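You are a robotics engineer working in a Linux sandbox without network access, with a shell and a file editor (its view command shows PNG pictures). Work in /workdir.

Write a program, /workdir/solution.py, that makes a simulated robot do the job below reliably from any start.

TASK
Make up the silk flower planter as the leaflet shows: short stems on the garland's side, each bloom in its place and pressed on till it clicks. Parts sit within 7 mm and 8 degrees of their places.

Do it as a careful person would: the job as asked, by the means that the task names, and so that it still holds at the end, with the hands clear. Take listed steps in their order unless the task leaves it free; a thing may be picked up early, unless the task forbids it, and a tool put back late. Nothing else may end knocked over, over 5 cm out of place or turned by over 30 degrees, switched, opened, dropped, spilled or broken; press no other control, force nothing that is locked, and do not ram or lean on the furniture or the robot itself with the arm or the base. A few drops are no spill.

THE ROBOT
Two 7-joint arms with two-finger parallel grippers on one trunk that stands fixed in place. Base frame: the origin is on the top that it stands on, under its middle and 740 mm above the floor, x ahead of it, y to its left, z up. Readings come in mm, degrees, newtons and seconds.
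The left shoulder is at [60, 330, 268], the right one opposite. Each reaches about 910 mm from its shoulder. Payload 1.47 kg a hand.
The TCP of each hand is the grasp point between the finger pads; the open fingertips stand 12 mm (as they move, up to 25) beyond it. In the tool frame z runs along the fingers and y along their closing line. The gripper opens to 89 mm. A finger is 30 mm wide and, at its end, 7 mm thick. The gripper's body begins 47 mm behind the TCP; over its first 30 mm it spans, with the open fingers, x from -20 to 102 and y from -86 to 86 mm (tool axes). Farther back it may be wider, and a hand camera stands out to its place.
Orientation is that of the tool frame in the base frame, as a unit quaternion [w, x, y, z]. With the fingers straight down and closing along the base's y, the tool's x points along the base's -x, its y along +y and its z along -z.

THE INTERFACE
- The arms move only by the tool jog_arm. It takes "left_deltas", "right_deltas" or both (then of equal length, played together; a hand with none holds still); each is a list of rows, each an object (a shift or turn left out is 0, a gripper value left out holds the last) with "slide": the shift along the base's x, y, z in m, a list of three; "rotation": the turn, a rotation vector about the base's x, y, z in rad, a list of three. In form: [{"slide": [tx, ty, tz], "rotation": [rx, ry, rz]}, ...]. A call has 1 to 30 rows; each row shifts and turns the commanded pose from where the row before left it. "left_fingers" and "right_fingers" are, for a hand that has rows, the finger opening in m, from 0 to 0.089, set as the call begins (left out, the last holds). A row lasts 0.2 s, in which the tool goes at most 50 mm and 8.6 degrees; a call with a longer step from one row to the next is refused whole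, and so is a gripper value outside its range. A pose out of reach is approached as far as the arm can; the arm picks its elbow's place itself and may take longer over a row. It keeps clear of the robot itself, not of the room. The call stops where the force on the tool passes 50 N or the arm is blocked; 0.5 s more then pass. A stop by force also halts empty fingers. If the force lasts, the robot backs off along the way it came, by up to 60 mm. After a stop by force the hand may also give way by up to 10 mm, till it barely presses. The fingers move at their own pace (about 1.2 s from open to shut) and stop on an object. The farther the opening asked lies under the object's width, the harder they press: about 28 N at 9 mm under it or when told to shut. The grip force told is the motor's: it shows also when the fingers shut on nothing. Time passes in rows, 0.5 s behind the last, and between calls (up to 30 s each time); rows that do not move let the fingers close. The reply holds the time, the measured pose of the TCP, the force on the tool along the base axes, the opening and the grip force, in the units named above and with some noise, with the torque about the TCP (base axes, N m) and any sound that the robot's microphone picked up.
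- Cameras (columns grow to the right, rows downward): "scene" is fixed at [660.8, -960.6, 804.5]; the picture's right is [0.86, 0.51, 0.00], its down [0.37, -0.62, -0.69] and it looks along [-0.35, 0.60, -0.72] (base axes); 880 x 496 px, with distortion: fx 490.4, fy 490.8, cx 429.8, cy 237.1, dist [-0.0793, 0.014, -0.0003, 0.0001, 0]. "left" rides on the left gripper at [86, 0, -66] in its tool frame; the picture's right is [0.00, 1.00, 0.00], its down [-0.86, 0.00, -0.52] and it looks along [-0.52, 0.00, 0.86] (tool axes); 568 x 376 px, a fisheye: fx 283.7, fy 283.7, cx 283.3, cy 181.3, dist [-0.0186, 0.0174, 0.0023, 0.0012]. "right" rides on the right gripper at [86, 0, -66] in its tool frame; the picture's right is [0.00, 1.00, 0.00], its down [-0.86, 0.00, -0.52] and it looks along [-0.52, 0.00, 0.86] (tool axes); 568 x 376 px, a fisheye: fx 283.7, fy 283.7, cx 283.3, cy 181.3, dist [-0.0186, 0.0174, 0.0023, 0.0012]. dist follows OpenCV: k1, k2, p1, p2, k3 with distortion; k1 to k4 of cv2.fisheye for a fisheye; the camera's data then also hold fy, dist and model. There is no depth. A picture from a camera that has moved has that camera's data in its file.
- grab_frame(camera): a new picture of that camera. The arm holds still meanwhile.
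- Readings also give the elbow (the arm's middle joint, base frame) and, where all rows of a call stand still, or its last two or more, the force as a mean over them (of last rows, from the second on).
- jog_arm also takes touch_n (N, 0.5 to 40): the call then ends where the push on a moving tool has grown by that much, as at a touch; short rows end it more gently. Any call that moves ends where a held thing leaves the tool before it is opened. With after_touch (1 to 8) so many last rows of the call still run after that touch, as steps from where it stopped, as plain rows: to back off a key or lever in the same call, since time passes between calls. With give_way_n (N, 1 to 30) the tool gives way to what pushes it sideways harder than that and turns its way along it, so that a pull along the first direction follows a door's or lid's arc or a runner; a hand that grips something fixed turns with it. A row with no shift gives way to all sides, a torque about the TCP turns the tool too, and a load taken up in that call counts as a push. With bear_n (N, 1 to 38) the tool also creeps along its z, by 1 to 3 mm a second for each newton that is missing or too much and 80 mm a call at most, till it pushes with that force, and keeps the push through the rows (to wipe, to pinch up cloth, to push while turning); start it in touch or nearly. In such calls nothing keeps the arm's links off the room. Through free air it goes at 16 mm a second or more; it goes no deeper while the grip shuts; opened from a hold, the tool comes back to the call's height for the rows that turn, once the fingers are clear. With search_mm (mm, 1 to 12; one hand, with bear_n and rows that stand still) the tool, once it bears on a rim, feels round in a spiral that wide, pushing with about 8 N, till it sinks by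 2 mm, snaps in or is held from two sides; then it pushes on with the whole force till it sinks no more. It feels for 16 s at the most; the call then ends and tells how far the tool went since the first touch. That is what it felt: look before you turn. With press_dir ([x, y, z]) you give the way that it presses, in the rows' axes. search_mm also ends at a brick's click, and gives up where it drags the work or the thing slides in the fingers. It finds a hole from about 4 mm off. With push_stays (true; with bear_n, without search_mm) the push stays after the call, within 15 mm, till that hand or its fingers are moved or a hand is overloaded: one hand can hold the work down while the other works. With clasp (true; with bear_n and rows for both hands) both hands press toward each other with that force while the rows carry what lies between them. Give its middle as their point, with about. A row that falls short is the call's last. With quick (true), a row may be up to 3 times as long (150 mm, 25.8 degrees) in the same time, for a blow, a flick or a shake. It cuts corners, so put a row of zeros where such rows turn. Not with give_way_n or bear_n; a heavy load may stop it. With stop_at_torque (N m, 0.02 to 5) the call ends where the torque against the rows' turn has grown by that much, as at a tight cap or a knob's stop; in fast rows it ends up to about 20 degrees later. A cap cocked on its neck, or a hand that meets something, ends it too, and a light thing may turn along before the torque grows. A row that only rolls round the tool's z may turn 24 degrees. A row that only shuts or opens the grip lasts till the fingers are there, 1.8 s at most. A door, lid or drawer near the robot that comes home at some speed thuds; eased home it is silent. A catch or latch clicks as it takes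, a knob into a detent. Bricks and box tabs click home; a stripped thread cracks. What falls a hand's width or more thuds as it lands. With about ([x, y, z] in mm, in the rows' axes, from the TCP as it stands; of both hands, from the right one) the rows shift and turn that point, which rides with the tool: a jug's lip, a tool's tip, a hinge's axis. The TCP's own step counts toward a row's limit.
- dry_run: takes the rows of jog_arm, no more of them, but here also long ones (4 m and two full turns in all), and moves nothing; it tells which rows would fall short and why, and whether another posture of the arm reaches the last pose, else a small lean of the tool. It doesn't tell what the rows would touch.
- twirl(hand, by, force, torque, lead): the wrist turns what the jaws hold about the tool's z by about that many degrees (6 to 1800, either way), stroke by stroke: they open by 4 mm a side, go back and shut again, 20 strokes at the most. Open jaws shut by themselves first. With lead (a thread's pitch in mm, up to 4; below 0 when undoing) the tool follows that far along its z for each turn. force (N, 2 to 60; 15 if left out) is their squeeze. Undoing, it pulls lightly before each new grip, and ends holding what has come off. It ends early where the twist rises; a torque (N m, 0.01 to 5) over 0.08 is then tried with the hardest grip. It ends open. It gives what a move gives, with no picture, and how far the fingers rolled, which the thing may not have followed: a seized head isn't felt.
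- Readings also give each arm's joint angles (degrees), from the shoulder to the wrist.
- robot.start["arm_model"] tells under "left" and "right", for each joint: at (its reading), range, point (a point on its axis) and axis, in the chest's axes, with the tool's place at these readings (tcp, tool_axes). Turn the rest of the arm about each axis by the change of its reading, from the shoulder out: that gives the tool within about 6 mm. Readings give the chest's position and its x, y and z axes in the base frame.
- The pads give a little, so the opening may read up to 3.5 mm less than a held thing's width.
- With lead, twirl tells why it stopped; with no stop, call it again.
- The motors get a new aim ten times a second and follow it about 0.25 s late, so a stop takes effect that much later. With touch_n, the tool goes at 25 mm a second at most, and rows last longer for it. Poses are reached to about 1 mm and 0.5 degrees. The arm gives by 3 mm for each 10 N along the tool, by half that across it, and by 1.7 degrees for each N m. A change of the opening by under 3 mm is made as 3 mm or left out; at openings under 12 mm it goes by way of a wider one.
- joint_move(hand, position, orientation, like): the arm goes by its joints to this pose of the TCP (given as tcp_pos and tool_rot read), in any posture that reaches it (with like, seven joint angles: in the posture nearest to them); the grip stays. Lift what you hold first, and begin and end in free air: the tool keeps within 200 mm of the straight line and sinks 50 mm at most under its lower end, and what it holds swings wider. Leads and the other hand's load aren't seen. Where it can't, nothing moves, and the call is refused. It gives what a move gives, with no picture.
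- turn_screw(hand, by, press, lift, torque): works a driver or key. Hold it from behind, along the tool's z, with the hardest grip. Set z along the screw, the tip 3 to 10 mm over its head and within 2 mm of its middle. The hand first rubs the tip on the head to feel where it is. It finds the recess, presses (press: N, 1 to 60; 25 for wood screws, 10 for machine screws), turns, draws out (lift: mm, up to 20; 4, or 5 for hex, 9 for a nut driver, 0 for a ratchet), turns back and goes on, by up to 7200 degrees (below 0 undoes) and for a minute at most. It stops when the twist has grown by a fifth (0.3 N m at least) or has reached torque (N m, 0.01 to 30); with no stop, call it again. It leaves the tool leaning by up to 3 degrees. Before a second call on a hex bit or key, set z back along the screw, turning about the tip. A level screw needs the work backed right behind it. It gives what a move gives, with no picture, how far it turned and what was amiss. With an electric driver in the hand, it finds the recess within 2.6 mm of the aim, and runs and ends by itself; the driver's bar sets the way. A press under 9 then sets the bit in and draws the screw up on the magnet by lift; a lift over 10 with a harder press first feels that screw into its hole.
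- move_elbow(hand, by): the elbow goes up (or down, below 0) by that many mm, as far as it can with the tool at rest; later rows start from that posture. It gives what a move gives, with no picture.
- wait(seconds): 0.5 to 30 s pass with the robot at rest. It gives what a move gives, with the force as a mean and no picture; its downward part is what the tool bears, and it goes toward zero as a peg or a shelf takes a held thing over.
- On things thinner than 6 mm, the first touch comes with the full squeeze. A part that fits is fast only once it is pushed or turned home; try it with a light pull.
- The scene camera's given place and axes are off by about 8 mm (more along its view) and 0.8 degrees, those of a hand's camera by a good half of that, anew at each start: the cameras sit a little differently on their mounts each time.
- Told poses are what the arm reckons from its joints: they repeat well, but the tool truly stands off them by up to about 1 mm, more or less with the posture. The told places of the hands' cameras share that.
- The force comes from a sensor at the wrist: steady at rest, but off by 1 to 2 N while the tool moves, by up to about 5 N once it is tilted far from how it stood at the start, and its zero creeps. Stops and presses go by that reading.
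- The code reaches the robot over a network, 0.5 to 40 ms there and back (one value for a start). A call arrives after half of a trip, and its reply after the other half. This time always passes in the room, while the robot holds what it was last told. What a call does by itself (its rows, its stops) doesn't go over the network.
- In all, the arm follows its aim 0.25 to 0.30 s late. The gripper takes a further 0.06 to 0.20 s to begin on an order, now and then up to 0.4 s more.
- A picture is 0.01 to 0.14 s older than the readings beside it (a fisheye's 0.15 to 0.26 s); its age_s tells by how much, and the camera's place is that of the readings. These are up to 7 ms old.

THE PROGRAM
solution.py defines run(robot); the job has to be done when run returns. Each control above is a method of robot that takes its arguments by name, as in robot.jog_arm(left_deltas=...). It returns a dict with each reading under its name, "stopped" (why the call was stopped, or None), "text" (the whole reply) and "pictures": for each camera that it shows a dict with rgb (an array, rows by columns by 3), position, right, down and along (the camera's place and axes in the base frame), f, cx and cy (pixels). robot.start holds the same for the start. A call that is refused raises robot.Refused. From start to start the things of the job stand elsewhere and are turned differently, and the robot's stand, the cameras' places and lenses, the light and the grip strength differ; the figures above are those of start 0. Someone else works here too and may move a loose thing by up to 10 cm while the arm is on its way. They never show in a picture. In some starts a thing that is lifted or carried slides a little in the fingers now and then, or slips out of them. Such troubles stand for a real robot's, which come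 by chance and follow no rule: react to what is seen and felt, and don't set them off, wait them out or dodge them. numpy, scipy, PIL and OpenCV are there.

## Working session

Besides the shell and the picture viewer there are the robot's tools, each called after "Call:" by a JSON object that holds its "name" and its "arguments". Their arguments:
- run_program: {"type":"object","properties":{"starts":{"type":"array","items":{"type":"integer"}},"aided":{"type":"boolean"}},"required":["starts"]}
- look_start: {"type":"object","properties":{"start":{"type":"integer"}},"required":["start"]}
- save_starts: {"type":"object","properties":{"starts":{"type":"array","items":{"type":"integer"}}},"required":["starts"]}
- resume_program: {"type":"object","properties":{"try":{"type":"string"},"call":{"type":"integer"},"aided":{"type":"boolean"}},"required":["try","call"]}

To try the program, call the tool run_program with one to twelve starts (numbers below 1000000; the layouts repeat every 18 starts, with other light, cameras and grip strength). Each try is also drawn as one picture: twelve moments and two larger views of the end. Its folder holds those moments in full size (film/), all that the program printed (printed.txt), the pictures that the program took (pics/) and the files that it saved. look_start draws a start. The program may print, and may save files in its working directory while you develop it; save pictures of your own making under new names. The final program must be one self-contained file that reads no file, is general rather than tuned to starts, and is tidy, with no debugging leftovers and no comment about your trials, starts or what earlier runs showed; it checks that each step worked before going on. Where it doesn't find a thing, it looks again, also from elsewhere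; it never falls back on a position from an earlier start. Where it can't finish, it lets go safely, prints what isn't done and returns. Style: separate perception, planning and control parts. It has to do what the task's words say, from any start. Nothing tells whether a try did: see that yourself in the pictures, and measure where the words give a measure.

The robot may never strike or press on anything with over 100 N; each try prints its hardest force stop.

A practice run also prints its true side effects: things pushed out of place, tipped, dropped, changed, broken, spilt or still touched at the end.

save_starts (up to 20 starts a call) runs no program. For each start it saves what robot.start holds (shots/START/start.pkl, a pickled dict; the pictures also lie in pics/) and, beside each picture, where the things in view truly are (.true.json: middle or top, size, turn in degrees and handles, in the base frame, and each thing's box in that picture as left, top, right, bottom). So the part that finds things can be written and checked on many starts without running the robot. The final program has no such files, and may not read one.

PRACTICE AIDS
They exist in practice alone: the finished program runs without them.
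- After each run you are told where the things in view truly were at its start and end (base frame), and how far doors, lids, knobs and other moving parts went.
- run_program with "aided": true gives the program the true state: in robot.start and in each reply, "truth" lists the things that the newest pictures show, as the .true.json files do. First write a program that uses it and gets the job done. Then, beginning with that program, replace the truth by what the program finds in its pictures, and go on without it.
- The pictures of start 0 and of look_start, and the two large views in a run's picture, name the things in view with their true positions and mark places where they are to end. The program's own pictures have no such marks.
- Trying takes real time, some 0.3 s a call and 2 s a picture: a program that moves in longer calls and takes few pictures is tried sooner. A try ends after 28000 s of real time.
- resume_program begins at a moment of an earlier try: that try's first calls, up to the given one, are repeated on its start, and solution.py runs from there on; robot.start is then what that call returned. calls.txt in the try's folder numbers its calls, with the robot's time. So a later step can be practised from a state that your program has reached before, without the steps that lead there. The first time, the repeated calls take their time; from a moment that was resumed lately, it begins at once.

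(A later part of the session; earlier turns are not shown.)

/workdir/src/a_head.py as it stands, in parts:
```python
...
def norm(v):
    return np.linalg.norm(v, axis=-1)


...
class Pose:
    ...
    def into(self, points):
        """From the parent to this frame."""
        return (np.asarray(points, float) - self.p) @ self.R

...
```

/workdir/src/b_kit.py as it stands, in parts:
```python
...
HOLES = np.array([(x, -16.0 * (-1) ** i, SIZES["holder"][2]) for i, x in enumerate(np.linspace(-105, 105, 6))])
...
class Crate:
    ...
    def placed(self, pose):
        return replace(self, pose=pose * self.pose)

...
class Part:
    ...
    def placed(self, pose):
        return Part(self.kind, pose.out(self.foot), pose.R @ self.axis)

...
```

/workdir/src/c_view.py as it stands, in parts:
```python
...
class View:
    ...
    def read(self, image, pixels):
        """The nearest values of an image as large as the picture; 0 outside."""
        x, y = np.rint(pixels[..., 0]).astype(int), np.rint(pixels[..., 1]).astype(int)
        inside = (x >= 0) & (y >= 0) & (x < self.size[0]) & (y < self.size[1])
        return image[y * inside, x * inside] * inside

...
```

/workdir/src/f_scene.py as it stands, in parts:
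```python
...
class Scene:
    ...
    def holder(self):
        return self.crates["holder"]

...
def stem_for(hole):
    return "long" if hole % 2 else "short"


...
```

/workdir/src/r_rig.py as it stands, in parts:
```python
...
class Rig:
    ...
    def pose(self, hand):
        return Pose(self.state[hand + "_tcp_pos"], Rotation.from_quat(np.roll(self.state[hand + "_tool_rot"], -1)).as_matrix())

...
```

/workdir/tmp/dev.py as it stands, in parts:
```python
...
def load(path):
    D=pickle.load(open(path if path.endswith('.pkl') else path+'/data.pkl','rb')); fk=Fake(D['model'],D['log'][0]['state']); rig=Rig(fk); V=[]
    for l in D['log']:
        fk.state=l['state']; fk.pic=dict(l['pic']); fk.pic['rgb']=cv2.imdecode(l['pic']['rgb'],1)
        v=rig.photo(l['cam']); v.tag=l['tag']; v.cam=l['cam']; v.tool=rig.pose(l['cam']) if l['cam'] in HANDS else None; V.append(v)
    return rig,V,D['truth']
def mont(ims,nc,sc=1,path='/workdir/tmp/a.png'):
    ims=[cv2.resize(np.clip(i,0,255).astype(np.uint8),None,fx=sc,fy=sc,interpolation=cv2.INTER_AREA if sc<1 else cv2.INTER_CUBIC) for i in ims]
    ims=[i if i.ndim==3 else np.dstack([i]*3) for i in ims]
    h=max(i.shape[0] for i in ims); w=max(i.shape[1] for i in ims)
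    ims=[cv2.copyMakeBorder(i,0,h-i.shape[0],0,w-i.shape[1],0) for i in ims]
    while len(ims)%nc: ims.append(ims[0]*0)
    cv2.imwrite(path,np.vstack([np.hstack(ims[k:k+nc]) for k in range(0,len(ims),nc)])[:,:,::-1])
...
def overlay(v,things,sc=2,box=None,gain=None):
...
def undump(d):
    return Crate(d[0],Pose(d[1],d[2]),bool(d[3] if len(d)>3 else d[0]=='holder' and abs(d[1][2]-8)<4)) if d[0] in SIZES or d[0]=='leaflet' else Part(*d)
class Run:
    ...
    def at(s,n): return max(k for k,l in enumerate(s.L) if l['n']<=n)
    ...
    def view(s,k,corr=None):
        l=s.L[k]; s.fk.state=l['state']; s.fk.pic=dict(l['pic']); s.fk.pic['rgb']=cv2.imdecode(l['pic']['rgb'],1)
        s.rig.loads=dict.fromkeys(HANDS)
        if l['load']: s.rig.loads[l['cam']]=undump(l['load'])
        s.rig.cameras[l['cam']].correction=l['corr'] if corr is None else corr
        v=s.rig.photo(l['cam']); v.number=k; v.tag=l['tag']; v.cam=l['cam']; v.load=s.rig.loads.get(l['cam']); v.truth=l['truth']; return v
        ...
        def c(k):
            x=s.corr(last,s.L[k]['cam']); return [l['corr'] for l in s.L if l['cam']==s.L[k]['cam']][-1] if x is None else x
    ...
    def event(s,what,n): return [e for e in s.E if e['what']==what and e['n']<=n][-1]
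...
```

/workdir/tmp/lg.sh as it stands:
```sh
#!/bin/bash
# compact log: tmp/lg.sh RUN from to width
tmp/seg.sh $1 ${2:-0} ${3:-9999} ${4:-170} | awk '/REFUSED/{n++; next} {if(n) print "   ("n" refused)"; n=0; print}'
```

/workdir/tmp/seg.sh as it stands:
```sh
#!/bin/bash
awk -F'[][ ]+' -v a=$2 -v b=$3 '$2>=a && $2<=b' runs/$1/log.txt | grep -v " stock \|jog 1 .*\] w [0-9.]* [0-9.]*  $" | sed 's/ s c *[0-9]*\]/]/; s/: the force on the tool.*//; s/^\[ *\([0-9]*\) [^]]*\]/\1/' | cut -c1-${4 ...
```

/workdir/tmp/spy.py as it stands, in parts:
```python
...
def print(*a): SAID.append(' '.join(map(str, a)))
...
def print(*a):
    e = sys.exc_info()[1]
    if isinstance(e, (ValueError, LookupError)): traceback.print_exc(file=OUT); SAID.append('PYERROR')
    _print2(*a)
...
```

```bash
cd /workdir && cat src/r_rig.py; cat tmp/dev.py; cat tmp/spy.py; cat tmp/meas.py; cat tmp/m032.txt; cat tmp/mkres.py
```

```text
# ======================================================================================
# Control
# ======================================================================================

WIDE_OPEN = 88.0
WIDTHS = {"holder": (53.5, 65), "long": (3.5, 11), "short": (3.5, 11), **dict.fromkeys(BLOOMS, (34.5, 49))}


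def other(hand):
    return HANDS[1 - HANDS.index(hand)]


class Rig:
    """The robot's readings, cameras and plain moves."""

    def __init__(self, robot):
        self.robot, self.state = robot, robot.start
        self.arms = {hand: Arm(hand, self.state["arm_model"][hand], self.state["chest position"]) for hand in HANDS}
        self.cameras = {name: Camera() for name in ("scene", *HANDS)}
        self.loads = dict.fromkeys(HANDS)

    def joints(self, hand):
        return np.array(self.state[hand + "_joint angles"], float)

    def pose(self, hand):
        return Pose(self.state[hand + "_tcp_pos"], Rotation.from_quat(np.roll(self.state[hand + "_tool_rot"], -1)).as_matrix())

    def opening(self, hand):
        return float(np.clip(self.state[hand + "_grip_width"], 0, 89))

    def force(self, hand):
        return np.array(self.state[hand + "_force"], float)

    def heard(self, sound):
        return any(sound in line for line in self.state["text"].splitlines() if "heard" in line)

    def grips(self, hand, kind):
        """Whether the fingers press on something as wide as a thing of this kind."""
        low, high = WIDTHS[kind]
        return low < self.opening(hand) < high and self.state[hand + "_grip_force"] > 5

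    def held(self):
        """The loads by hand, as they now lie in the room."""
        return {hand: load.placed(self.pose(hand)) for hand, load in self.loads.items() if load}

    def tool_spheres(self, hand):
        load = self.loads[hand]
        return np.vstack([hand_spheres(self.opening(hand))] + ([load.spheres()] if load else []))

    def solids(self, hand, berth=35.0):
        return self.arms[hand].solids(self.joints(hand), self.tool_spheres(hand), berth)

    def space(self, hand, room, tool_spheres=None):
        tool_spheres = self.tool_spheres(hand) if tool_spheres is None else tool_spheres
        return Space(self.arms[hand], tool_spheres, room, self.solids(other(hand)))

    def photo(self, camera):
        self.state = self.robot.wait(seconds=0.5)
        picture = self.robot.grab_frame(camera=camera)["pictures"][camera]
        spheres, grippers = [POLE_SPHERES], {}
        for hand in HANDS:
            *links, _ = self.solids(hand, berth=0)
            grippers[hand] = placed_spheres(hand_spheres(self.opening(hand)), self.pose(hand)) + [0, 0, 0, 1]
            spheres += [np.column_stack([balls.centres, balls.radii + 6]) for balls in links]
            spheres += [grippers[hand], self.arms[hand].flange]
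            if self.loads[hand]:
                spheres.append(placed_spheres(self.loads[hand].spheres(), self.pose(hand)) + [0, 0, 0, 2])
        tool = self.pose(camera) if camera in HANDS else None
        return View(picture, self.cameras[camera], np.vstack(spheres), tool, grippers.get(camera))

    def travel(self, space, goal):
        """Go by the joints to a posture, round whatever is in the way."""
        hand = space.arm.hand
        for _ in range(4):
            path = route(space, self.joints(hand), goal)
            if path is None:
                break
            if all(self._swing(space.arm, corner, corner is path[-1]) for corner in path):
                return
        raise NoWay(f"the {hand} arm finds no free way")

    def _swing(self, arm, goal, last):
        """One straight line of the joints, in steps that the arm accepts. False if it takes a posture of its own."""
        start = self.joints(arm.hand)
        stops = list(np.linspace(goal, start, int(effort(start, goal) / 55) + 2)[:-1])
        while stops:
            q = stops[-1]
            if not self._joint_move(arm, q):
                if effort(start, q) > 8:
                    stops.append((start + q) / 2)
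                    continue
                self.glide(arm.hand, arm.pose(q), leeway=16.0)
            start = stops.pop()
            planned, taken = arm.link_centres(*arm.links([q, self.joints(arm.hand)]))[:, arm.link_of >= 3]
            if norm(planned - taken).max() > 60 and (stops or not last):
                return False
        return True

    def _joint_move(self, arm, q):
        pose = arm.pose(q)
        try:
            self.state = self.robot.joint_move(
                hand=arm.hand, position=pose.p.tolist(), like=q.tolist(),
                orientation=np.roll(Rotation.from_matrix(pose.R).as_quat(), 1).tolist())
        except self.robot.Refused:
            return False
        if self.state["stopped"]:
            raise Trouble(f"the {arm.hand} arm was stopped on its way: {self.state['stopped']}")
        return True

    def jog(self, hand, rows, **options):
        self.state = self.robot.jog_arm(**{hand + "_deltas": rows}, **options)
        return self.state["stopped"]

    def feel(self, hand, goal, touch, creep=0.0):
        """Go in a straight line, slowly over the last mm, till something pushes back. Returns how far the goal still is."""
        start = self.pose(hand)
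        distance, angle = start.gap(goal)
        slow = np.linspace(min(creep, distance), 0, int(min(creep, distance) / 1.5) + 2 if creep else 1)
        brisk = np.linspace(distance, slow[0], int(max((distance - slow[0]) / 20, angle / 6)) + 2)
        shares = -np.diff(np.concatenate([brisk, slow[1:]])) / max(distance, 1e-6)
        turns = np.where(np.arange(len(shares)) < len(brisk) - 1, 1 / (len(brisk) - 1), 0)
        spin = Rotation.from_matrix(goal.R @ start.R.T).as_rotvec()
        rows = [{"slide": (share * (goal.p - start.p) / 1000).tolist(), "rotation": (part * spin).tolist()}
                for share, part in zip(shares, turns)]
        stopped = self.jog(hand, rows, touch_n=touch)
        if stopped and "as was asked" not in stopped:
            raise Trouble(f"the {hand} arm was stopped: {stopped}")
        return (goal.p - self.pose(hand).p) @ unit(goal.p - start.p)

    def glide(self, hand, goal, touch=8.0, leeway=4.0):
        """Go in a straight line through what should be free air."""
        for _ in range(2):
            self.feel(hand, goal, touch)
            distance, angle = self.pose(hand).gap(goal)
            if self.state["stopped"] or distance < 2.5 and angle < 2:
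                break
        if distance > leeway or angle > 0.75 * leeway:
            raise (Trouble if self.state["stopped"] else NoWay)(f"the {hand} hand came to a stop {distance:.0f} mm from its aim")

    def shift(self, hand, by):
        """A plain short move, which may press on something."""
        stopped = self.jog(hand, [{"slide": (np.asarray(by) / 1000).tolist()}])
        if stopped:
            raise Trouble(f"the {hand} arm was stopped: {stopped}")

    def fingers(self, hand, opening):
        self.jog(hand, [{"slide": [0, 0, 0]}], **{hand + "_fingers": opening / 1000})
        return self.opening(hand)


import sys,pickle,glob,time,os
SRC=sorted(glob.glob('/workdir/src/*.py'))
for f in SRC: exec(compile(open(f).read(),f,'exec'))
np.set_printoptions(suppress=True,precision=2,linewidth=200)
class Fake:
    def __init__(s,model,state): s.start=dict(state,arm_model=model)
    def wait(s,seconds): return s.state
    def grab_frame(s,camera): return {'pictures':{camera:s.pic}}
def load(path):
    D=pickle.load(open(path if path.endswith('.pkl') else path+'/data.pkl','rb')); fk=Fake(D['model'],D['log'][0]['state']); rig=Rig(fk); V=[]
    for l in D['log']:
        fk.state=l['state']; fk.pic=dict(l['pic']); fk.pic['rgb']=cv2.imdecode(l['pic']['rgb'],1)
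        v=rig.photo(l['cam']); v.tag=l['tag']; v.cam=l['cam']; v.tool=rig.pose(l['cam']) if l['cam'] in HANDS else None; V.append(v)
    return rig,V,D['truth']
def mont(ims,nc,sc=1,path='/workdir/tmp/a.png'):
    ims=[cv2.resize(np.clip(i,0,255).astype(np.uint8),None,fx=sc,fy=sc,interpolation=cv2.INTER_AREA if sc<1 else cv2.INTER_CUBIC) for i in ims]
    ims=[i if i.ndim==3 else np.dstack([i]*3) for i in ims]
    h=max(i.shape[0] for i in ims); w=max(i.shape[1] for i in ims)
    ims=[cv2.copyMakeBorder(i,0,h-i.shape[0],0,w-i.shape[1],0) for i in ims]
    while len(ims)%nc: ims.append(ims[0]*0)
    cv2.imwrite(path,np.vstack([np.hstack(ims[k:k+nc]) for k in range(0,len(ims),nc)])[:,:,::-1])
def tpart(t):
    ax=heading(t['yaw'])*np.sin(np.radians(t['tilt']))+UP*np.cos(np.radians(t['tilt']))
    kind=t['name'].split()[0]; p=Part(kind,np.zeros(3),ax); c=np.array(t['centre'],float)
    if p.is_stem and t['tilt']>45: c=c+3*UP
    p.foot=c-ax*p.length/2; return p
PAL=np.zeros((256,3)); 
for b,c in ((TABLE,(110,150,200)),(WHITE,(255,255,255)),(WOOD,(220,160,90)),(OLIVE,(130,160,40)),(GREEN,(0,130,30)),(RED,(230,0,0)),(YELLOW,(255,240,0)),(PURPLE,(150,0,220))): PAL[b]=c
RUNS=['014_start0','015_start7','015_start5','015_start9','015_start12','015_start13','015_start14']
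def calibrated(r):
    rig,V,T=load('/workdir/runs/'+r); table=find_table(V[0]); S=[v for v in V if v.tag=='survey']
    for v in S: v.renew()
    h=find_crate('holder',S,table,least=0.5); C=[v for v in V if v.tag in('survey','calib')]
    for reach in (18,5):
        for cam in [rig.cameras[k] for k in HANDS if k!=V[1].cam]+[V[1].camera]: h,n=fit_holes(h,[v for v in C if v.camera is cam],[cam],reach)
        for v in V: v.renew()
    return rig,V,T,table,h

def report(found,T,name):
    left=[t for t in T if t['name'].endswith(name)]; seen=[]
    for t in left:
        if all(norm(np.array(t['centre'])-u['centre'])>3 for u in seen): seen.append(t)
    for p in found:
        c=p.at(p.length/2); t=min(seen,key=lambda t:norm(c-tpart(t).at(tpart(t).length/2))) if seen else None
        if t is None or norm(c-t['centre'])>25: print('    EXTRA',p.kind,c,getattr(p,'dbg','')); continue
        q=tpart(t); seen.remove(t); e=c-q.at(q.length/2); a=angle_between(p.axis,q.axis)
        if p.is_stem and t['tilt'] in ((86,69,91,93) if q.kind=='long' else (83,)): a=abs(p.lean-t['tilt'])
        bad=(p.is_stem and (p.kind!=q.kind or a>4)) or norm(e)>7.5
        print('    BAD' if bad else '    ok ',p.kind,q.kind,'tilt',t['tilt'],e.round(1),round(a,1),getattr(p,'dbg',''))
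    for t in seen: print('    MISSED',t['name'],t['centre'],t['tilt'])
def overlay(v,things,sc=2,box=None,gain=None):
    im=v.rgb*(gain or min(2.2,235/np.percentile(v.rgb,98)))
    im=cv2.resize(np.clip(im,0,255).astype(np.uint8),None,fx=sc,fy=sc,interpolation=cv2.INTER_CUBIC)
    for t in things:
        P,N,k=silhouette(v.pose.p,[s.corners() for s,_,_ in t.pieces()],4 if isinstance(t,Crate) else 1.5)
        for x,y in (v.pixels(P)+0.5)*sc-0.5:
            if 0<=x<im.shape[1]-1 and 0<=y<im.shape[0]-1: im[int(y+.5),int(x+.5)]=(255,0,255)
    if box is not None:
        c=((v.pixels(box[0])+.5)*sc).astype(int); h=box[1]; im=cv2.copyMakeBorder(im,2*h,2*h,2*h,2*h,0); c=np.clip(c,-h,[im.shape[1]-3*h,im.shape[0]-3*h])
        im=im[c[1]+h:c[1]+3*h,c[0]+h:c[0]+3*h]
    return im

def undump(d):
    return Crate(d[0],Pose(d[1],d[2]),bool(d[3] if len(d)>3 else d[0]=='holder' and abs(d[1][2]-8)<4)) if d[0] in SIZES or d[0]=='leaflet' else Part(*d)
class Run:
    def __init__(s,name):
        s.D=D=pickle.load(open(glob.glob('/workdir/runs/'+name+'/data.pkl')[0],'rb')); s.L=D['log']; s.E=D['events']
        s.fk=Fake(D['model'],s.L[0]['state']); s.rig=Rig(s.fk); t=D['table']; s.table=Table(Pose(t[0],t[1]),t[2],t[3]); s.cache={}
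        for k,l in enumerate(s.L):
            if len(s.rig.cameras[l['cam']].table_tints)<7: s.view(k)
        s.cache={}
    def at(s,n): return max(k for k,l in enumerate(s.L) if l['n']<=n)
    def corr(s,k,cam):
        return next((l['corr'] for l in s.L[k:] if l['cam']==cam),None)
    def view(s,k,corr=None):
        l=s.L[k]; s.fk.state=l['state']; s.fk.pic=dict(l['pic']); s.fk.pic['rgb']=cv2.imdecode(l['pic']['rgb'],1)
        s.rig.loads=dict.fromkeys(HANDS)
        if l['load']: s.rig.loads[l['cam']]=undump(l['load'])
        s.rig.cameras[l['cam']].correction=l['corr'] if corr is None else corr
        v=s.rig.photo(l['cam']); v.number=k; v.tag=l['tag']; v.cam=l['cam']; v.load=s.rig.loads.get(l['cam']); v.truth=l['truth']; return v
    def views(s,ks,last=None):
        last=max(ks)+1 if last is None else last
        def c(k):
            x=s.corr(last,s.L[k]['cam']); return [l['corr'] for l in s.L if l['cam']==s.L[k]['cam']][-1] if x is None else x
        return [s.view(k,c(k)) for k in ks]
    def event(s,what,n): return [e for e in s.E if e['what']==what and e['n']<=n][-1]
    def scene(s,e):
        feet=[Turned(level(a.shoulder),UP,[(0,75),(300,75)]) for a in s.rig.arms.values()]
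        sc=Scene(s.table,CAMERA_POLE+feet); sc.crates={c[0]:undump(c) for c in e['crates']}; sc.loose=[undump(p) for p in e['loose']]
        sc.mounted={k:undump(p) for k,p in e['mounted'].items()}; return sc
def zoom(v,things,at,h=150,sc=2,gain=None): return overlay(v,things,sc,(at,h),gain)


# ---------------------------------------------------------------- dev only
import time, traceback, pickle
np.set_printoptions(suppress=True, precision=1, linewidth=200)
LOG = []; MOVES = []; FEELS = []
def say(*a):
    _print(f"[{SPY.n:3d} {SPY.t:4.0f}s c{time.process_time():3.0f}]", *a, file=OUT)
import io, builtins
OUT = io.StringIO(); _print = builtins.print; SAID = []
def print(*a): SAID.append(' '.join(map(str, a)))
def tpart(t):
    ax = heading(t['yaw']) * np.sin(np.radians(t['tilt'])) + UP * np.cos(np.radians(t['tilt']))
    kind = t['name'].split()[0]; p = Part(kind, np.zeros(3), ax); c = np.array(t['centre'], float)
    if p.is_stem and t['tilt'] > 45: c = c + 3 * UP
    p.foot = c - ax * p.length / 2
    return p
def vs(thing):
    T = SPY.truth
    if not T: return ''
    if isinstance(thing, Crate):
        ts = [t for t in T if thing.kind in t['name'] and ('leaflet' in t['name']) == (thing.kind == 'leaflet')]
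        if not ts: return 'no truth'
        t = ts[0]
        return f"err {thing.middle - t['centre']} yaw {(bearing(thing.pose.R[:, 0]) - t['yaw'] + 90) % 180 - 90:.2f} tilt {angle_between(thing.pose.R[:, 2], UP):.1f}/{t.get('tilt')}"
    ts = [t for t in T if t['name'].endswith('stem' if thing.is_stem else 'bloom')]
    if not ts: return 'no truth'
    c = thing.at(thing.length / 2)
    q = min((tpart(t) for t in ts), key=lambda q: norm(q.at(q.length / 2) - c))
    return f"err mid {c - q.at(q.length / 2)} foot {thing.foot - q.foot} tip {thing.tip - q.tip} lean {thing.lean:.1f}/{q.lean:.0f}"
class Spy:
    def __init__(s, r):
        s.r = r; s.start = r.start; s.Refused = r.Refused; s.truth = r.start.get('truth'); s.n = 0; s.d = r.start; s.t = 0; s.verbose = False; s.pics = 0
    def note(s, k, ok):
        load = s.job.rig.loads[k['hand']]
        MOVES.append(dict(n=s.n, hand=k['hand'], ok=ok, like=k['like'], q={h: s.d[h + '_joint angles'] for h in HANDS}, load=load and dump(load), width=s.d[k['hand'] + '_grip_width']))
    def __getattr__(s, n):
        def f(**k):
            try: d = getattr(s.r, n)(**k)
            except s.Refused as e:
                say('REFUSED', n, str(e)[:60], np.round(k.get('like', 0)), np.array(s.d[k['hand'] + '_joint angles'])); s.note(k, False); raise
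            if n == 'joint_move': s.note(k, True)
            s.d = {**s.d, **d}; s.n += 1; s.t = d.get('time_s', s.t)
            if n == 'grab_frame':
                s.truth = d.get('truth'); s.last = d['pictures'][k['camera']]; s.pics += 1
            if n == 'joint_move':
                dv = np.abs(np.array(d[k['hand'] + '_joint angles']) - k['like']).max()
                if dv > 25: say('dev', round(dv), np.round(k['like']), d[k['hand'] + '_joint angles'])
            heard = [l for l in d.get('text', '').splitlines() if 'heard' in l]
            if n == 'jog_arm' and (s.verbose or d.get('stopped') or heard):
                h = 'left' if 'left_deltas' in k else 'right'
                say('   jog', len(k[h + '_deltas']), np.array(d[h + '_tcp_pos']), 'F', np.array(d[h + '_force']), 'w', d[h + '_grip_width'], d[h + '_grip_force'], (d.get('stopped') or '')[:70], heard or '')
            elif d.get('stopped') or heard: say('  ', n, d.get('stopped'), heard)
            return d
        return f
def wrap(cls, name, after=None, before=None):
    orig = getattr(cls, name)
    def f(self, *a, **k):
        if before: before(self, *a, **k)
        r = orig(self, *a, **k)
        if after: after(self, r, *a, **k)
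        return r
    setattr(cls, name, f)
def _photo(rig, v, cam):
    pic = dict(SPY.last); pic['rgb'] = cv2.imencode('.jpg', np.asarray(pic['rgb']), [1, 97])[1]
    v.number = len(LOG)
    LOG.append(dict(cam=cam, tag=[f.name for f in traceback.extract_stack() if f.name not in ('f', '_photo', 'look_at', 'inspect', 'look_round')][-1], n=SPY.n, pic=pic, truth=SPY.truth, corr=rig.cameras[cam].correction.copy(),
                    load=rig.loads.get(cam) and dump(rig.loads[cam]), state={k: x for k, x in rig.state.items() if k not in ('pictures', 'truth')}))
def dump(t):
    return (t.kind, t.pose.p, t.pose.R, t.seated) if isinstance(t, Crate) else (t.kind, t.foot, t.axis)
wrap(Rig, 'photo', _photo)
EVENTS = []
def event(what, scene, **k):
    EVENTS.append(dict(what=what, n=SPY.n, pics=len(LOG), crates=[dump(c) for c in scene.crates.values()], loose=[dump(p) for p in scene.loose],
                       mounted={key: dump(p) for key, p in scene.mounted.items()}, **k))
def _stock(sc, r, views):
    event('stock', sc, views=[v.number for v in views])
    say('stock', len(views), 'views; unseen', sc.unseen(), '|', ' '.join(f"{t.kind}{t.middle.round().astype(int).tolist()}".replace(' ', '') for t in sc.things()))
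wrap(Scene, 'take_stock', _stock)
for _n in ('calibrate', 'compare'): wrap(Job, _n, lambda j, r, *a, _n=_n: say(_n, j.hand, j.rig.cameras[j.hand].correction.round(2).tolist(), j.hand in j.calibrated))
wrap(Job, 'find_garland', lambda j, r: say('garland', j.scene.garland_known, round(bearing(j.scene.holder.pose.R[:, 0]))))
def plan_text(p):
    return f"{p.hand} {p.thing.kind} {p.thing.middle} -> {p.place.middle} mount {p.mounting} cost {p.hold.cost:.0f}+{p.pick.cost:.0f}+{p.put.cost:.0f} open {p.hold.opening}"
wrap(Planner, 'next_move', lambda s, p, *a: say('PLAN', p and plan_text(p)), lambda s, kind, place: event('plan', s.scene, kind=kind, place=dump(place)))
wrap(Scene, 'restudy', lambda s, r, t, v: say('restudy', r.kind, 'moved', r.middle - t.middle, vs(r)), lambda s, t, v: event('restudy', s, thing=dump(t), views=[x.number for x in v]))
wrap(Scene, 'restudy_holder', lambda s, r, v: say('holder', vs(s.holder)))
wrap(Scene, 'restudy_stem', lambda s, r, h, v: say('stem', h, vs(s.standing(h, stem_for(h)))), lambda s, h, v: event('restudy_stem', s, hole=h, views=[x.number for x in v]))
wrap(Job, 'check_stem', lambda j, r, h: say('stem stands', h, vs(j.scene.standing(h, stem_for(h))) if (h, stem_for(h)) in j.scene.mounted else 'NOT: LOOSE'), lambda j, h: event('check_stem', j.scene, hole=h))
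wrap(Job, 'pick', lambda j, p, *a: say('picked', p and plan_text(p), 'w', j.rig.opening(j.hand)))
def _pre(j, v): j._was = j.rig.loads[j.hand]
def _post(j, r, v):
    now = j.rig.loads[j.hand]
    d = f"dfoot {now.foot - j._was.foot} dang {angle_between(now.axis, j._was.axis):.1f}" if isinstance(now, Part) else f"d {now.pose.p - j._was.pose.p} {now.pose.gap(j._was.pose)[1]:.1f}"
    say('load', d, '|', vs(now.placed(v.tool)))
wrap(Job, 'check_load', _post, _pre)
def _feel(rig, r, hand, goal, touch, creep=0):
    P = rig.pose(hand); FEELS.append((SPY.n, bool(rig.state['stopped']), P.p - goal.p, np.degrees(Rotation.from_matrix(P.R @ goal.R.T).as_rotvec())))
wrap(Rig, 'feel', _feel)
def _on(j, *a, **k): SPY.verbose = True
def _off(j, *a, **k): SPY.verbose = False
wrap(Job, 'probe', None, _on); wrap(Job, 'enter_planter', None, _on); wrap(Job, 'let_go', None, _off); wrap(Job, 'recover', None, _off); wrap(Job, 'grip', _off, _on)
_init = Trouble.__init__
def _trouble(self, *a):
    _init(self, *a); say('TROUBLE', a[0], [f.name for f in traceback.extract_stack()[-6:-1] if f.name != 'f'])
Trouble.__init__ = _trouble
Job.MOST_TROUBLES = 7
import sys
_print2 = print
def print(*a):
    e = sys.exc_info()[1]
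    if isinstance(e, (ValueError, LookupError)): traceback.print_exc(file=OUT); SAID.append('PYERROR')
    _print2(*a)
def run(robot):
    global SPY
    SPY = Spy(robot); job = SPY.job = Job(SPY)
    try: job.run()
    except Exception as e:
        traceback.print_exc(file=OUT); SAID.append('CRASH ' + repr(e))
    say('end; pictures', SPY.pics)
    open('log.txt', 'w').write(OUT.getvalue()); _print(' | '.join(SAID)[-420:])
    t = job.scene.table
    pickle.dump(dict(log=LOG, events=EVENTS, moves=MOVES, feels=FEELS, model=SPY.start['arm_model'], table=(t.frame.p, t.frame.R, t.low, t.high), truth=[]), open('data.pkl', 'wb'))
import numpy as np,sys
H=np.array([(x,-16.0*(-1)**i) for i,x in enumerate(np.linspace(-105,105,6))])
for line in open(sys.argv[1]):
    v=[float(x) for x in line.split()]; s,px,py,pyaw,hx,hy=v[:6]; B=np.array(v[6:]).reshape(-1,3); a=np.radians(pyaw); R=np.array([[np.cos(a),-np.sin(a)],[np.sin(a),np.cos(a)]])
    L=(B[:,:2]-[hx,hy])@R; k=np.argmin(np.linalg.norm(L[:,None]-H,axis=2),1); d=np.linalg.norm(L-H[k],axis=1)
    ok=sorted(k)==list(range(6)) and all((z==160)==(i%2==0) for z,i in zip(B[:,2],k))
    print(int(s),'rows right' if ok else 'WRONG','holder off %.1f'%np.hypot(px-hx,py-hy),'bloom offsets',d[np.argsort(k)].round(1),'colours by list order',[int(i) for i in k])
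48 344 252 -139 343 251 412 332 160 401 280 215 347 280 160 338 225 215 285 223 160 274 170 215
49 368 -297 -45 369 -297 399 -353 160 334 -242 215 342 -294 160 395 -300 215 282 -234 160 455 -359 215
50 391 -305 135 391 -306 476 -369 160 424 -362 215 417 -307 160 369 -301 215 358 -250 160 308 -238 215
51 329 257 -133 328 256 388 344 160 382 291 215 331 282 160 325 230 215 273 222 160 268 169 215
52 340 269 -135 339 268 402 353 160 278 179 215 342 294 160 335 243 215 283 235 160 394 301 215
53 335 253 -133 335 253 280 219 160 274 166 215 338 280 160 335 230 215 395 344 160 389 288 215
54 323 -424 -132 322 -424 268 -459 160 380 -387 215 324 -398 160 319 -451 215 380 -336 160 263 -512 215
55 323 -246 -46 322 -245 235 -180 160 406 -309 215 297 -241 160 352 -248 215 352 -302 160 290 -189 215
56 326 -326 -128 325 -326 376 -233 160 273 -419 215 325 -300 160 324 -353 215 275 -364 160 376 -287 215
57 353 277 -136 352 277 417 361 160 412 306 215 356 303 160 349 255 215 296 245 160 287 194 215
58 347 267 -133 346 267 406 354 160 400 303 215 349 293 160 344 240 215 292 231 160 291 177 215
59 340 268 -135 338 268 281 236 160 399 302 215 343 297 160 335 241 215 403 356 160 275 182 215
# usage: mkres.py RUN call  -> writes tmp/res.py which seeds the job's knowledge from the last 'plan' event before the call
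exec(open('/workdir/tmp/dev.py').read())
nm,n=sys.argv[1],int(sys.argv[2]); R=Run(nm); e=R.event('plan',n)
L=lambda d:(d[0],np.asarray(d[1]).tolist(),np.asarray(d[2]).tolist(),bool(getattr(undump(d),'seated',False)))
cor={h:[l['corr'] for l in R.L if l['cam']==h and l['n']<=n][-1].tolist() for h in HANDS if any(l['cam']==h and l['n']<=n for l in R.L)}
t=R.D['table']
open('/workdir/tmp/res.py','w').write(f'''
MODEL={R.D['model']!r}
_job_init=Job.__init__
def _seeded(self, robot):
    robot.start = dict(robot.start, arm_model=MODEL); robot.start.setdefault('chest position', {list(R.L[0]['state']['chest position'])!r})
    _job_init(self, robot); rig=self.rig
    und=lambda d: Crate(d[0],Pose(d[1],d[2]),d[3]) if d[0] in SIZES or d[0]=='leaflet' else Part(d[0],np.array(d[1]),np.array(d[2]))
    feet=[Turned(level(a.shoulder),UP,[(0,75),(300,75)]) for a in rig.arms.values()]
    sc=self.scene=Scene(Table(Pose({t[0].tolist()},{t[1].tolist()}),np.array({t[2].tolist()}),np.array({t[3].tolist()})),CAMERA_POLE+feet)
    sc.crates={{c[0]:und(c) for c in {[L(c) for c in e['crates']]!r}}}; sc.loose=[und(c) for c in {[L(c) for c in e['loose']]!r}]
    sc.mounted={{k:und(p) for k,p in { {k:L(p) for k,p in e['mounted'].items()}!r}.items()}}; sc.garland_known=sc.seated
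    for h,c in {cor!r}.items():
        rig.cameras[h].correction=np.array(c)
        if any(c): self.calibrated.add(h); self.refined.add(h)
Job.__init__=_seeded
Job.MOST_MOVES={int(sys.argv[3]) if len(sys.argv)>3 else 60}
''')
```

```bash
cd /workdir && python3 tmp/meas.py tmp/m032.txt; grep -n "stem [0-5]\|stem stands" runs/032_start50/log.txt | cut -c1-170; grep -n "stem [0-5]\|stem stands" runs/032_start55/log.txt | cut -c1-170; ls runs | tail -30; ls runs/032_start50
```

```text
48 rows right holder off 1.4 bloom offsets [0.3 0.3 3.4 0.4 1.3 0.3] colours by list order [0, 1, 2, 3, 4, 5]
49 rows right holder off 1.0 bloom offsets [1.4 2.  1.  0.6 3.2 1. ] colours by list order [4, 1, 2, 3, 0, 5]
50 rows right holder off 1.0 bloom offsets [0.6 0.3 2.5 4.4 0.3 5.7] colours by list order [0, 1, 2, 3, 4, 5]
51 rows right holder off 1.4 bloom offsets [0.3 0.7 0.5 0.5 1.2 0.7] colours by list order [0, 1, 2, 3, 4, 5]
52 rows right holder off 1.4 bloom offsets [0.6 0.9 0.6 1.3 0.3 3.9] colours by list order [0, 5, 2, 3, 4, 1]
53 rows right holder off 0.0 bloom offsets [3.3 0.7 0.8 4.2 1.2 1.3] colours by list order [4, 5, 2, 3, 0, 1]
54 rows right holder off 1.0 bloom offsets [0.8 4.1 0.4 1.1 1.1 1. ] colours by list order [4, 1, 2, 3, 0, 5]
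55 rows right holder off 1.4 bloom offsets [2.6 0.5 1.1 4.  2.3 0.6] colours by list order [0, 5, 2, 3, 4, 1]
56 rows right holder off 1.0 bloom offsets [1.1 0.9 0.5 0.9 2.3 0.4] colours by list order [0, 5, 2, 3, 4, 1]
57 rows right holder off 1.0 bloom offsets [0.7 4.8 0.1 4.2 0.5 1.6] colours by list order [0, 1, 2, 3, 4, 5]
58 rows right holder off 1.0 bloom offsets [0.7 1.1 0.5 1.  1.1 5.4] colours by list order [0, 1, 2, 3, 4, 5]
59 rows right holder off 2.0 bloom offsets [3.2 5.2 3.2 1.  1.7 0.4] colours by list order [4, 1, 2, 3, 0, 5]
31:[161  246s c 25] stem stands 1 
43:[204  318s c 37] stem stands 3 
62:[266  447s c 73] stem stands 5 
74:[309  520s c 84] stem stands 0 
86:[351  585s c 91] stem stands 2 
99:[396  663s c101] stem stands 4 
106:[419  698s c104] stem 1 
108:[423  704s c104] stem 1 
126:[460  752s c106] stem 3 
128:[464  758s c107] stem 3 
146:[499  802s c110] stem 5 
148:[503  809s c110] stem 5 
167:[539  854s c112] stem 0 
169:[544  861s c113] stem 0 
188:[581  910s c120] stem 2 
190:[585  916s c120] stem 2 
208:[623  967s c128] stem 4 
210:[628  974s c129] stem 4 
31:[156  257s c 31] stem stands 5 
49:[202  332s c 43] stem stands 3 
61:[241  395s c 52] stem stands 1 
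73:[282  456s c 57] stem stands 4 
85:[323  517s c 63] stem stands 2 
97:[362  572s c 66] stem stands 0 
104:[389  608s c 69] stem 5 
106:[393  614s c 69] stem 5 
124:[428  658s c 72] stem 3 
126:[432  664s c 72] stem 3 
143:[467  708s c 75] stem 1 
145:[471  714s c 76] stem 1 
162:[506  763s c 83] stem 4 
164:[510  769s c 83] stem 4 
185:[549  826s c 90] stem 2 
187:[553  832s c 91] stem 2 
208:[592  881s c 93] stem 0 
210:[596  887s c 94] stem 0 
025_start36
025_start37
025_start38
025_start39
025_start40
025_start41
025_start42
025_start43
025_start44
025_start45
025_start46
025_start47
026_start0
027_start0
028_start0
029_start40
030_start43
031_start43
032_start48
032_start49
032_start50
032_start51
032_start52
032_start53
032_start54
032_start55
032_start56
032_start57
032_start58
032_start59
calls.txt
data.pkl
film
film.png
log.txt
pics
printed.txt
solution.py
```

```bash
cd /workdir && cat > tmp/t6.py <<'EOF'
exec(open('/workdir/tmp/dev.py').read())
import sys
M={int(l.split()[0]):[float(x) for x in l.split()] for l in open('/workdir/tmp/m032.txt')}
for s in range(48,60):
    D=pickle.load(open(f'/workdir/runs/032_start{s}/data.pkl','rb')); E=D['events']
    v=M[s]; px,py,pyaw,hx,hy=v[1:6]; B=np.array(v[6:]).reshape(-1,3)
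    e=E[-1]; holder=[undump(c) for c in e['crates'] if c[0]=='holder'][0]
    Lc=holder.pose.into(B); Lc[:,:2]+= (holder.pose.R.T@(holder.pose.p-[hx,hy,8]))[:2]
    out=[]
    for hole in range(6):
        key=(hole,stem_for(hole))
        first=[undump(x['mounted'][key]) for x in E if x['what']=='plan' and key in x['mounted']][0]
        last=undump(e['mounted'][key])
        k=np.argmin(norm(Lc[:,:2]-HOLES[hole][:2]))
        out.append(f"h{hole} chk{(first.tip-HOLES[hole])[:2].round(1)} pre{(last.tip-HOLES[hole])[:2].round(1)} end{(Lc[k,:2]-HOLES[hole][:2]).round(1)}")
    print(s); print('   '+'\n   '.join(out))
EOF
python3 tmp/t6.py; sed -n 140,166p runs/032_start50/log.txt | cut -c1-200
```

```text
48
   h0 chk[1.3 2.8] pre[-0.6  0.7] end[-0.1  0.3]
   h1 chk[-4.2  1.5] pre[0.4 0.7] end[0.4 0.3]
   h2 chk[0.2 4.6] pre[-0.5  0.1] end[-1.  -3.2]
   h3 chk[-0.8  1. ] pre[-0.1  0.1] end[0.  0.3]
   h4 chk[0.4 0.3] pre[-0.1  0.6] end[-0.8 -1. ]
   h5 chk[0.3 0.8] pre[-0.8  0.2] end[ 0.4 -0.3]
49
   h0 chk[-0.5 -0.1] pre[0.  0.1] end[-1.1 -0.7]
   h1 chk[0.6 1.5] pre[ 0.2 -0.1] end[-0.5 -1.7]
   h2 chk[-0.5 -0.8] pre[ 0.  -0.3] end[-0.2 -0.9]
   h3 chk[0.6 1.8] pre[0.1 0.5] end[-0.4  0.2]
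   h4 chk[-1.3  1.8] pre[-0.2 -1. ] end[-2.2 -2.5]
   h5 chk[0.7 0.9] pre[ 0.1 -0.4] end[-0.2  0.7]
50
   h0 chk[-0.   0.2] pre[-0.5 -0.1] end[ 0.4 -0. ]
   h1 chk[ 2.4 -2. ] pre[ 3.3 -2.3] end[-0. -0.]
   h2 chk[0.4 0.6] pre[-0.2 -0.5] end[ 2.  -1.8]
   h3 chk[ 0.3 -3.6] pre[ 0.3 -4.7] end[-2.  -3.9]
   h4 chk[ 0.2 -0.4] pre[-0.1 -1.3] end[-0.  0.]
   h5 chk[ 2.4 -3.5] pre[ 2.4 -4.3] end[ 1.7 -4.9]
51
   h0 chk[0.4 1.1] pre[-0.1 -0.3] end[ 0.1 -1.5]
   h1 chk[ 1.4 -0. ] pre[ 0.5 -0.4] end[ 0.5 -1.2]
   h2 chk[0.4 2.4] pre[-0.6  0.3] end[0.3 0.2]
   h3 chk[ 0.  -0.8] pre[ 0.3 -0.2] end[ 0.  -0.2]
   h4 chk[-0.7  1.3] pre[-0.9  1.3] end[-0.3 -0.2]
   h5 chk[-1.4 -1.7] pre[0.7 0.3] end[-0.5  0.9]
52
   h0 chk[-0.5  0.3] pre[ 0.5 -1.5] end[ 0.5 -0.7]
   h1 chk[ 0.6 -0.5] pre[ 0.2 -0.7] end[ 0.6 -1.1]
   h2 chk[0.2 1. ] pre[ 0.5 -0.2] end[ 0.7 -0.5]
   h3 chk[-0.3 -0. ] pre[ 0.2 -0.2] end[-0.6 -0.9]
   h4 chk[-0.2 -0. ] pre[0.7 0.3] end[0.1 0.4]
   h5 chk[-0.1  0.2] pre[0.1 0.9] end[0.9 5. ]
53
   h0 chk[2.5 1.9] pre[-0.6 -2.3] end[-2.2 -3.3]
   h1 chk[ 1.2 -1.3] pre[-1.4 -1.8] end[ 0.5 -1. ]
   h2 chk[1.1 2.1] pre[-0.  -0.9] end[-0.6 -0.4]
   h3 chk[-0.1 -0.8] pre[-1.4 -1.5] end[-4.3 -0.1]
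   h4 chk[ 1.2 -0.6] pre[-0.4 -0.5] end[-0.4 -0.3]
   h5 chk[ 0.2 -0.9] pre[-0.4 -0.6] end[ 0.1 -0.1]
54
   h0 chk[0.3 0.3] pre[0.7 1.6] end[0.8 0.5]
   h1 chk[-0.4 -0.2] pre[1.1 1.5] end[-3.2  2.5]
   h2 chk[-0.1  0.5] pre[-0.1 -0.6] end[0.3 0.1]
   h3 chk[-0.   0.3] pre[ 1.2 -0. ] end[ 1.1 -0.2]
   h4 chk[ 0.5 -0.3] pre[-0.  -0.7] end[-0.9 -0.8]
   h5 chk[0.1 0.6] pre[ 1.1 -1.2] end[-0.1 -1.2]
55
   h0 chk[-0.2  0.1] pre[-0.4  0. ] end[-2.3 -0.8]
   h1 chk[ 0.2 -0.3] pre[ 0.3 -0.3] end[0.6 0.3]
   h2 chk[-1.   2.6] pre[ 0.3 -0.6] end[0.6 0.9]
   h3 chk[3.1 3.4] pre[2.7 2.6] end[2.1 3.4]
   h4 chk[ 0.5 -0.4] pre[-0.1 -1.4] end[-1.3 -2.4]
   h5 chk[0.9 0.5] pre[ 0.3 -1.3] end[-0.5 -0.7]
56
   h0 chk[-0.6 -0.1] pre[-0.2 -0.2] end[ 0.2 -0.5]
   h1 chk[ 0.6 -0.2] pre[0.4 0.6] end[1.  0.5]
   h2 chk[ 0.2 -0.3] pre[ 0.5 -0.5] end[0.4 0.1]
   h3 chk[ 0.2 -0.3] pre[ 0.6 -0.6] end[ 1.  -0.3]
   h4 chk[-0.2 -0.1] pre[0.1 0. ] end[-2.3 -0.3]
   h5 chk[-0.3 -1.1] pre[ 0.1 -0.7] end[ 0.4 -0.2]
57
   h0 chk[-0.4  0.1] pre[-0.2 -0.2] end[-0.   0.5]
   h1 chk[ 0.2 -0.4] pre[-0.3 -0.6] end[-0.3  4.7]
   h2 chk[-1.2  1.6] pre[-0.1  1.1] end[0.2 0. ]
   h3 chk[-0.1 -3.7] pre[-0.3 -3.8] end[-3.5 -2.2]
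   h4 chk[0.8 1. ] pre[-0.5  1.1] end[-0.4  0.2]
   h5 chk[ 0.1 -0.1] pre[0.1 0.1] end[-0.5 -1.3]
58
   h0 chk[-0.7  0.8] pre[-0.3 -2.4] end[0.4 0.2]
   h1 chk[ 0.5 -0. ] pre[-0.4  0. ] end[-0.3 -1.3]
   h2 chk[-1.   2.7] pre[-0.3 -1.6] end[-0.1  0.4]
   h3 chk[1.1 1. ] pre[-1.2 -1.4] end[-0.  1.]
   h4 chk[0.4 0.8] pre[-0.4 -0.6] end[0.1 1.3]
   h5 chk[0.4 0.8] pre[-0.8 -0.2] end[-1.8  5.5]
59
   h0 chk[0.6 0.1] pre[-0.6 -0.8] end[-3.1 -0.9]
   h1 chk[ 2.4 -2.5] pre[-0.4 -0.3] end[-4.3  2.7]
   h2 chk[0.4 3. ] pre[ 0.2 -1.2] end[-3.  -1.1]
   h3 chk[-0.3  0. ] pre[ 0.6 -0.5] end[0.1 1.1]
   h4 chk[ 0.1 -0.1] pre[ 0.5 -0.9] end[ 0.  -1.3]
   h5 chk[0.6 0.5] pre[ 0.4 -0.9] end[0.2 0.8]
[477  773s c108] PLAN right red [ 513.8 -468.4   36.6] -> [ 305.8 -239.5  220.5] mount True cost 0+10+7 open 62
[484  782s c108] restudy red moved [-0.5  0.   0.2] 
[489  790s c109]    jog 9 [ 521.8 -473.3   44.8] F [ 0.  -0.4  0.1] w 62.3 0.0  
[490  792s c109]    jog 1 [ 521.9 -473.4   45. ] F [-0.1 -0.5  0.6] w 42.8 21.3  
[492  796s c109] picked right red [ 513.4 -468.4   36.8] -> [ 305.8 -239.5  220.5] mount True cost 0+7+7 open 62 w 42.8
[499  802s c110] load dfoot [0.1 0.1 0. ] dang 1.3 | 
[499  802s c110] stem 5 
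[503  809s c110] load dfoot [-0.1 -0.  -0.1] dang 0.9 | 
[503  809s c110] stem 5 
[504  810s c110]    jog 1 [ 315.7 -233.6  242.3] F [ 0.3 -0.3 -0.1] w 42.8 21.2  
[505  812s c110]    jog 9 [ 316.  -233.7  232.5] F [ 0.2 -0.6  0.4] w 42.8 20.6  
[506  813s c110]    jog 1 [ 316.  -233.5  231.7] F [ 0.4 -0.7  1.6] w 42.8 21.1  
[507  814s c110]    jog 1 [ 316.7 -233.5  231.6] F [ 0.4 -1.1  5. ] w 42.8 21.2  
[508  815s c110]    jog 1 [ 316.7 -233.5  231.4] F [ 0.4 -1.3  7.8] w 42.8 21.3  
[509  815s c110]    jog 1 [ 315.9 -233.7  231.2] F [ 0.5 -1.   9.2] w 42.8 21.0  
[510  816s c110]    jog 1 [ 316.6 -233.3  230.5] F [ 0.3 -1.3  9.5] w 42.8 20.8  
[511  817s c110]    jog 1 [ 316.3 -233.2  230.2] F [ 0.5 -1.  11.7] w 42.8 21.1  
[512  818s c110]    jog 1 [ 316.6 -233.7  230.1] F [ 0.3 -0.4 14.5] w 42.8 21.9  
[513  818s c110]    jog 1 [ 316.1 -233.5  229.9] F [ 0.1 -0.4 16.9] w 42.8 22.0  
[514  819s c110]    jog 1 [ 317.  -233.9  229.6] F [ 0.4 -1.1 20.1] w 42.8 21.4  ['heard: snap']
[515  820s c110]    jog 1 [ 316.9 -234.   230.1] F [ 0.4 -1.2  1.7] w 42.8 21.4  
[517  824s c111] PLAN right yellow [ 604.9 -637.1   26.6] -> [ 475.5 -370.4  165.9] mount True cost 0+10+5 open 62
[525  834s c111] restudy yellow moved [-0.2 -0.  -0.6] 
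[530  842s c112]    jog 9 [ 607.7 -627.    34. ] F [ 0.  -0.6  0.5] w 61.6 0.0  
[531  843s c112]    jog 1 [ 607.7 -627.    34.1] F [ 0.1 -0.4  0.7] w 42.8 23.2  
[533  848s c112] picked right yellow [ 604.7 -637.1   26. ] -> [ 475.5 -370.4  165.9] mount True cost 0+7+5 open 62 w 42.8
[539  854s c112] load dfoot [-0.2  0.2 -0.4] dang 1.8 | 
```

```bash
cd /workdir && sed 's/B\[:,:2\]-\[hx,hy\]/B[:,:2]-[px,py]/' tmp/meas.py > tmp/meas_p.py && python3 tmp/meas_p.py tmp/m032.txt; tmp/lg.sh 032_start54 60 130 170
```

```text
48 rows right holder off 1.4 bloom offsets [1.2 1.6 3.2 1.3 1.  1.6] colours by list order [0, 1, 2, 3, 4, 5]
49 rows right holder off 1.0 bloom offsets [0.4 1.2 0.6 1.  2.2 1.7] colours by list order [4, 1, 2, 3, 0, 5]
50 rows right holder off 1.0 bloom offsets [1.2 1.2 1.5 4.2 0.9 4.8] colours by list order [0, 1, 2, 3, 4, 5]
51 rows right holder off 1.4 bloom offsets [1.1 2.  1.4 1.6 1.3 1.1] colours by list order [0, 1, 2, 3, 4, 5]
52 rows right holder off 1.4 bloom offsets [1.8 2.2 1.9 1.5 1.4 4.5] colours by list order [0, 5, 2, 3, 4, 1]
53 rows right holder off 0.0 bloom offsets [3.3 0.7 0.8 4.2 1.2 1.3] colours by list order [4, 5, 2, 3, 0, 1]
54 rows right holder off 1.0 bloom offsets [1.6 3.1 1.2 2.  1.5 1.8] colours by list order [4, 1, 2, 3, 0, 5]
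55 rows right holder off 1.4 bloom offsets [3.9 0.9 1.  3.5 3.3 2. ] colours by list order [0, 5, 2, 3, 4, 1]
56 rows right holder off 1.0 bloom offsets [2.1 1.6 1.4 1.8 1.8 1. ] colours by list order [0, 5, 2, 3, 4, 1]
57 rows right holder off 1.0 bloom offsets [0.6 4.1 1.  4.1 0.6 2.1] colours by list order [0, 1, 2, 3, 4, 5]
58 rows right holder off 1.0 bloom offsets [1.1 1.9 0.7 0.8 0.9 4.5] colours by list order [0, 1, 2, 3, 4, 5]
59 rows right holder off 2.0 bloom offsets [2.4 3.2 2.9 1.7 3.4 2.1] colours by list order [4, 1, 2, 3, 0, 5]
66 restudy holder moved [ 0.  -0.  -0.6] 
71    jog 9 [ 441.  -217.    69.1] F [-0.1 -0.2  0.2] w 75.9 0.0  
74 picked right holder [ 440.5 -216.7   30.4] -> [ 323.1 -423.8   39. ] mount True cost 26+3+16 open 76.0 w 56.1
81 load d [0. 0. 0.] 0.0 | 
85 load d [0. 0. 0.] 0.0 | 
86    jog 3 [ 328.5 -431.8  139.8] F [-0.2  0.3 -1.6] w 56.1 27.1  
87    jog 7 [ 329.5 -432.1  127.9] F [ 0.   0.1 -1.4] w 56.1 27.2  
88    jog 8 [ 334.4 -425.2  127.4] F [-0.2  0.3 -1.5] w 56.1 27.5  
90    jog 8 [ 333.1 -434.2  118.5] F [-0.2  0.  -1.2] w 56.1 27.1 stopped in row 7 (right hand)
91    jog 3 [ 322.7 -423.4  114.8] F [-0.1 -0.1 -1. ] w 56.1 26.9  
92    jog 8 [ 322.4 -423.5   91.7] F [-0.2 -0.8  0. ] w 56.1 27.3 stopped in row 3 (right hand)
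92 TROUBLE the holder sticks 14 mm above its place ['run', 'run', 'advance', 'seat_holder', 'sink']
```

View /workdir/runs/032_start50/film.png

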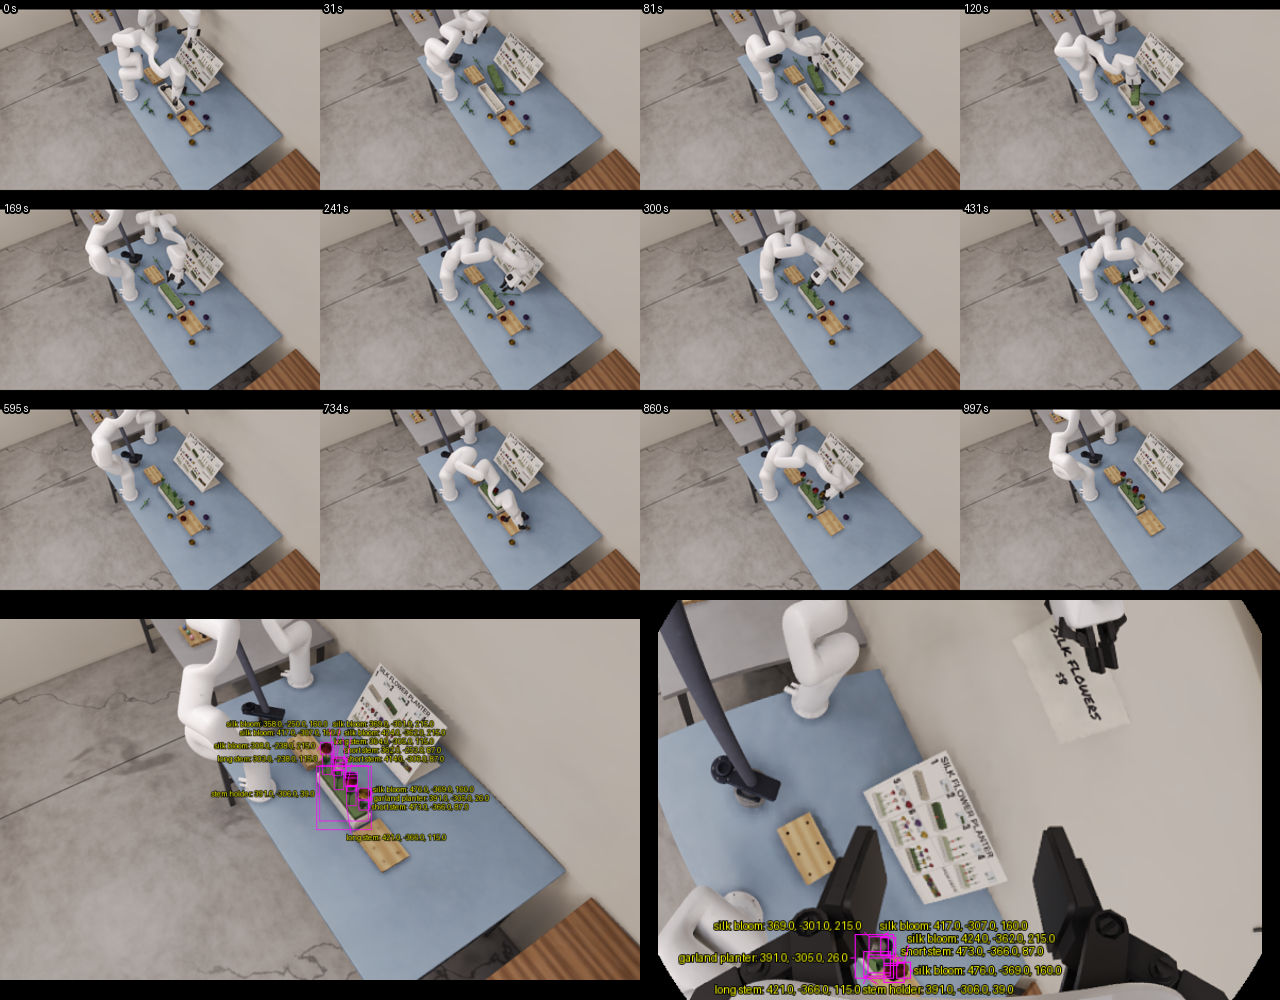

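```bash
cd /workdir && cat > tmp/t7.py <<'EOF'
exec(open('/workdir/tmp/dev.py').read())
R=Run('032_start54')
e=R.event('restudy',66); h=undump(e['thing'])
ims=[]
for n in (66,70,81,85):
    k=R.at(n); v=R.view(k); print(n,k,v.tag,R.L[k]['n'])
    th=[v.load.placed(v.tool)] if v.load else [h]
    ims.append(overlay(v,th,sc=1.2))
mont(ims,2)
EOF
python3 tmp/t7.py
```

```text
66 18 study 66
70 19 pick 70
81 21 seat_holder 81
85 22 bring 85
```

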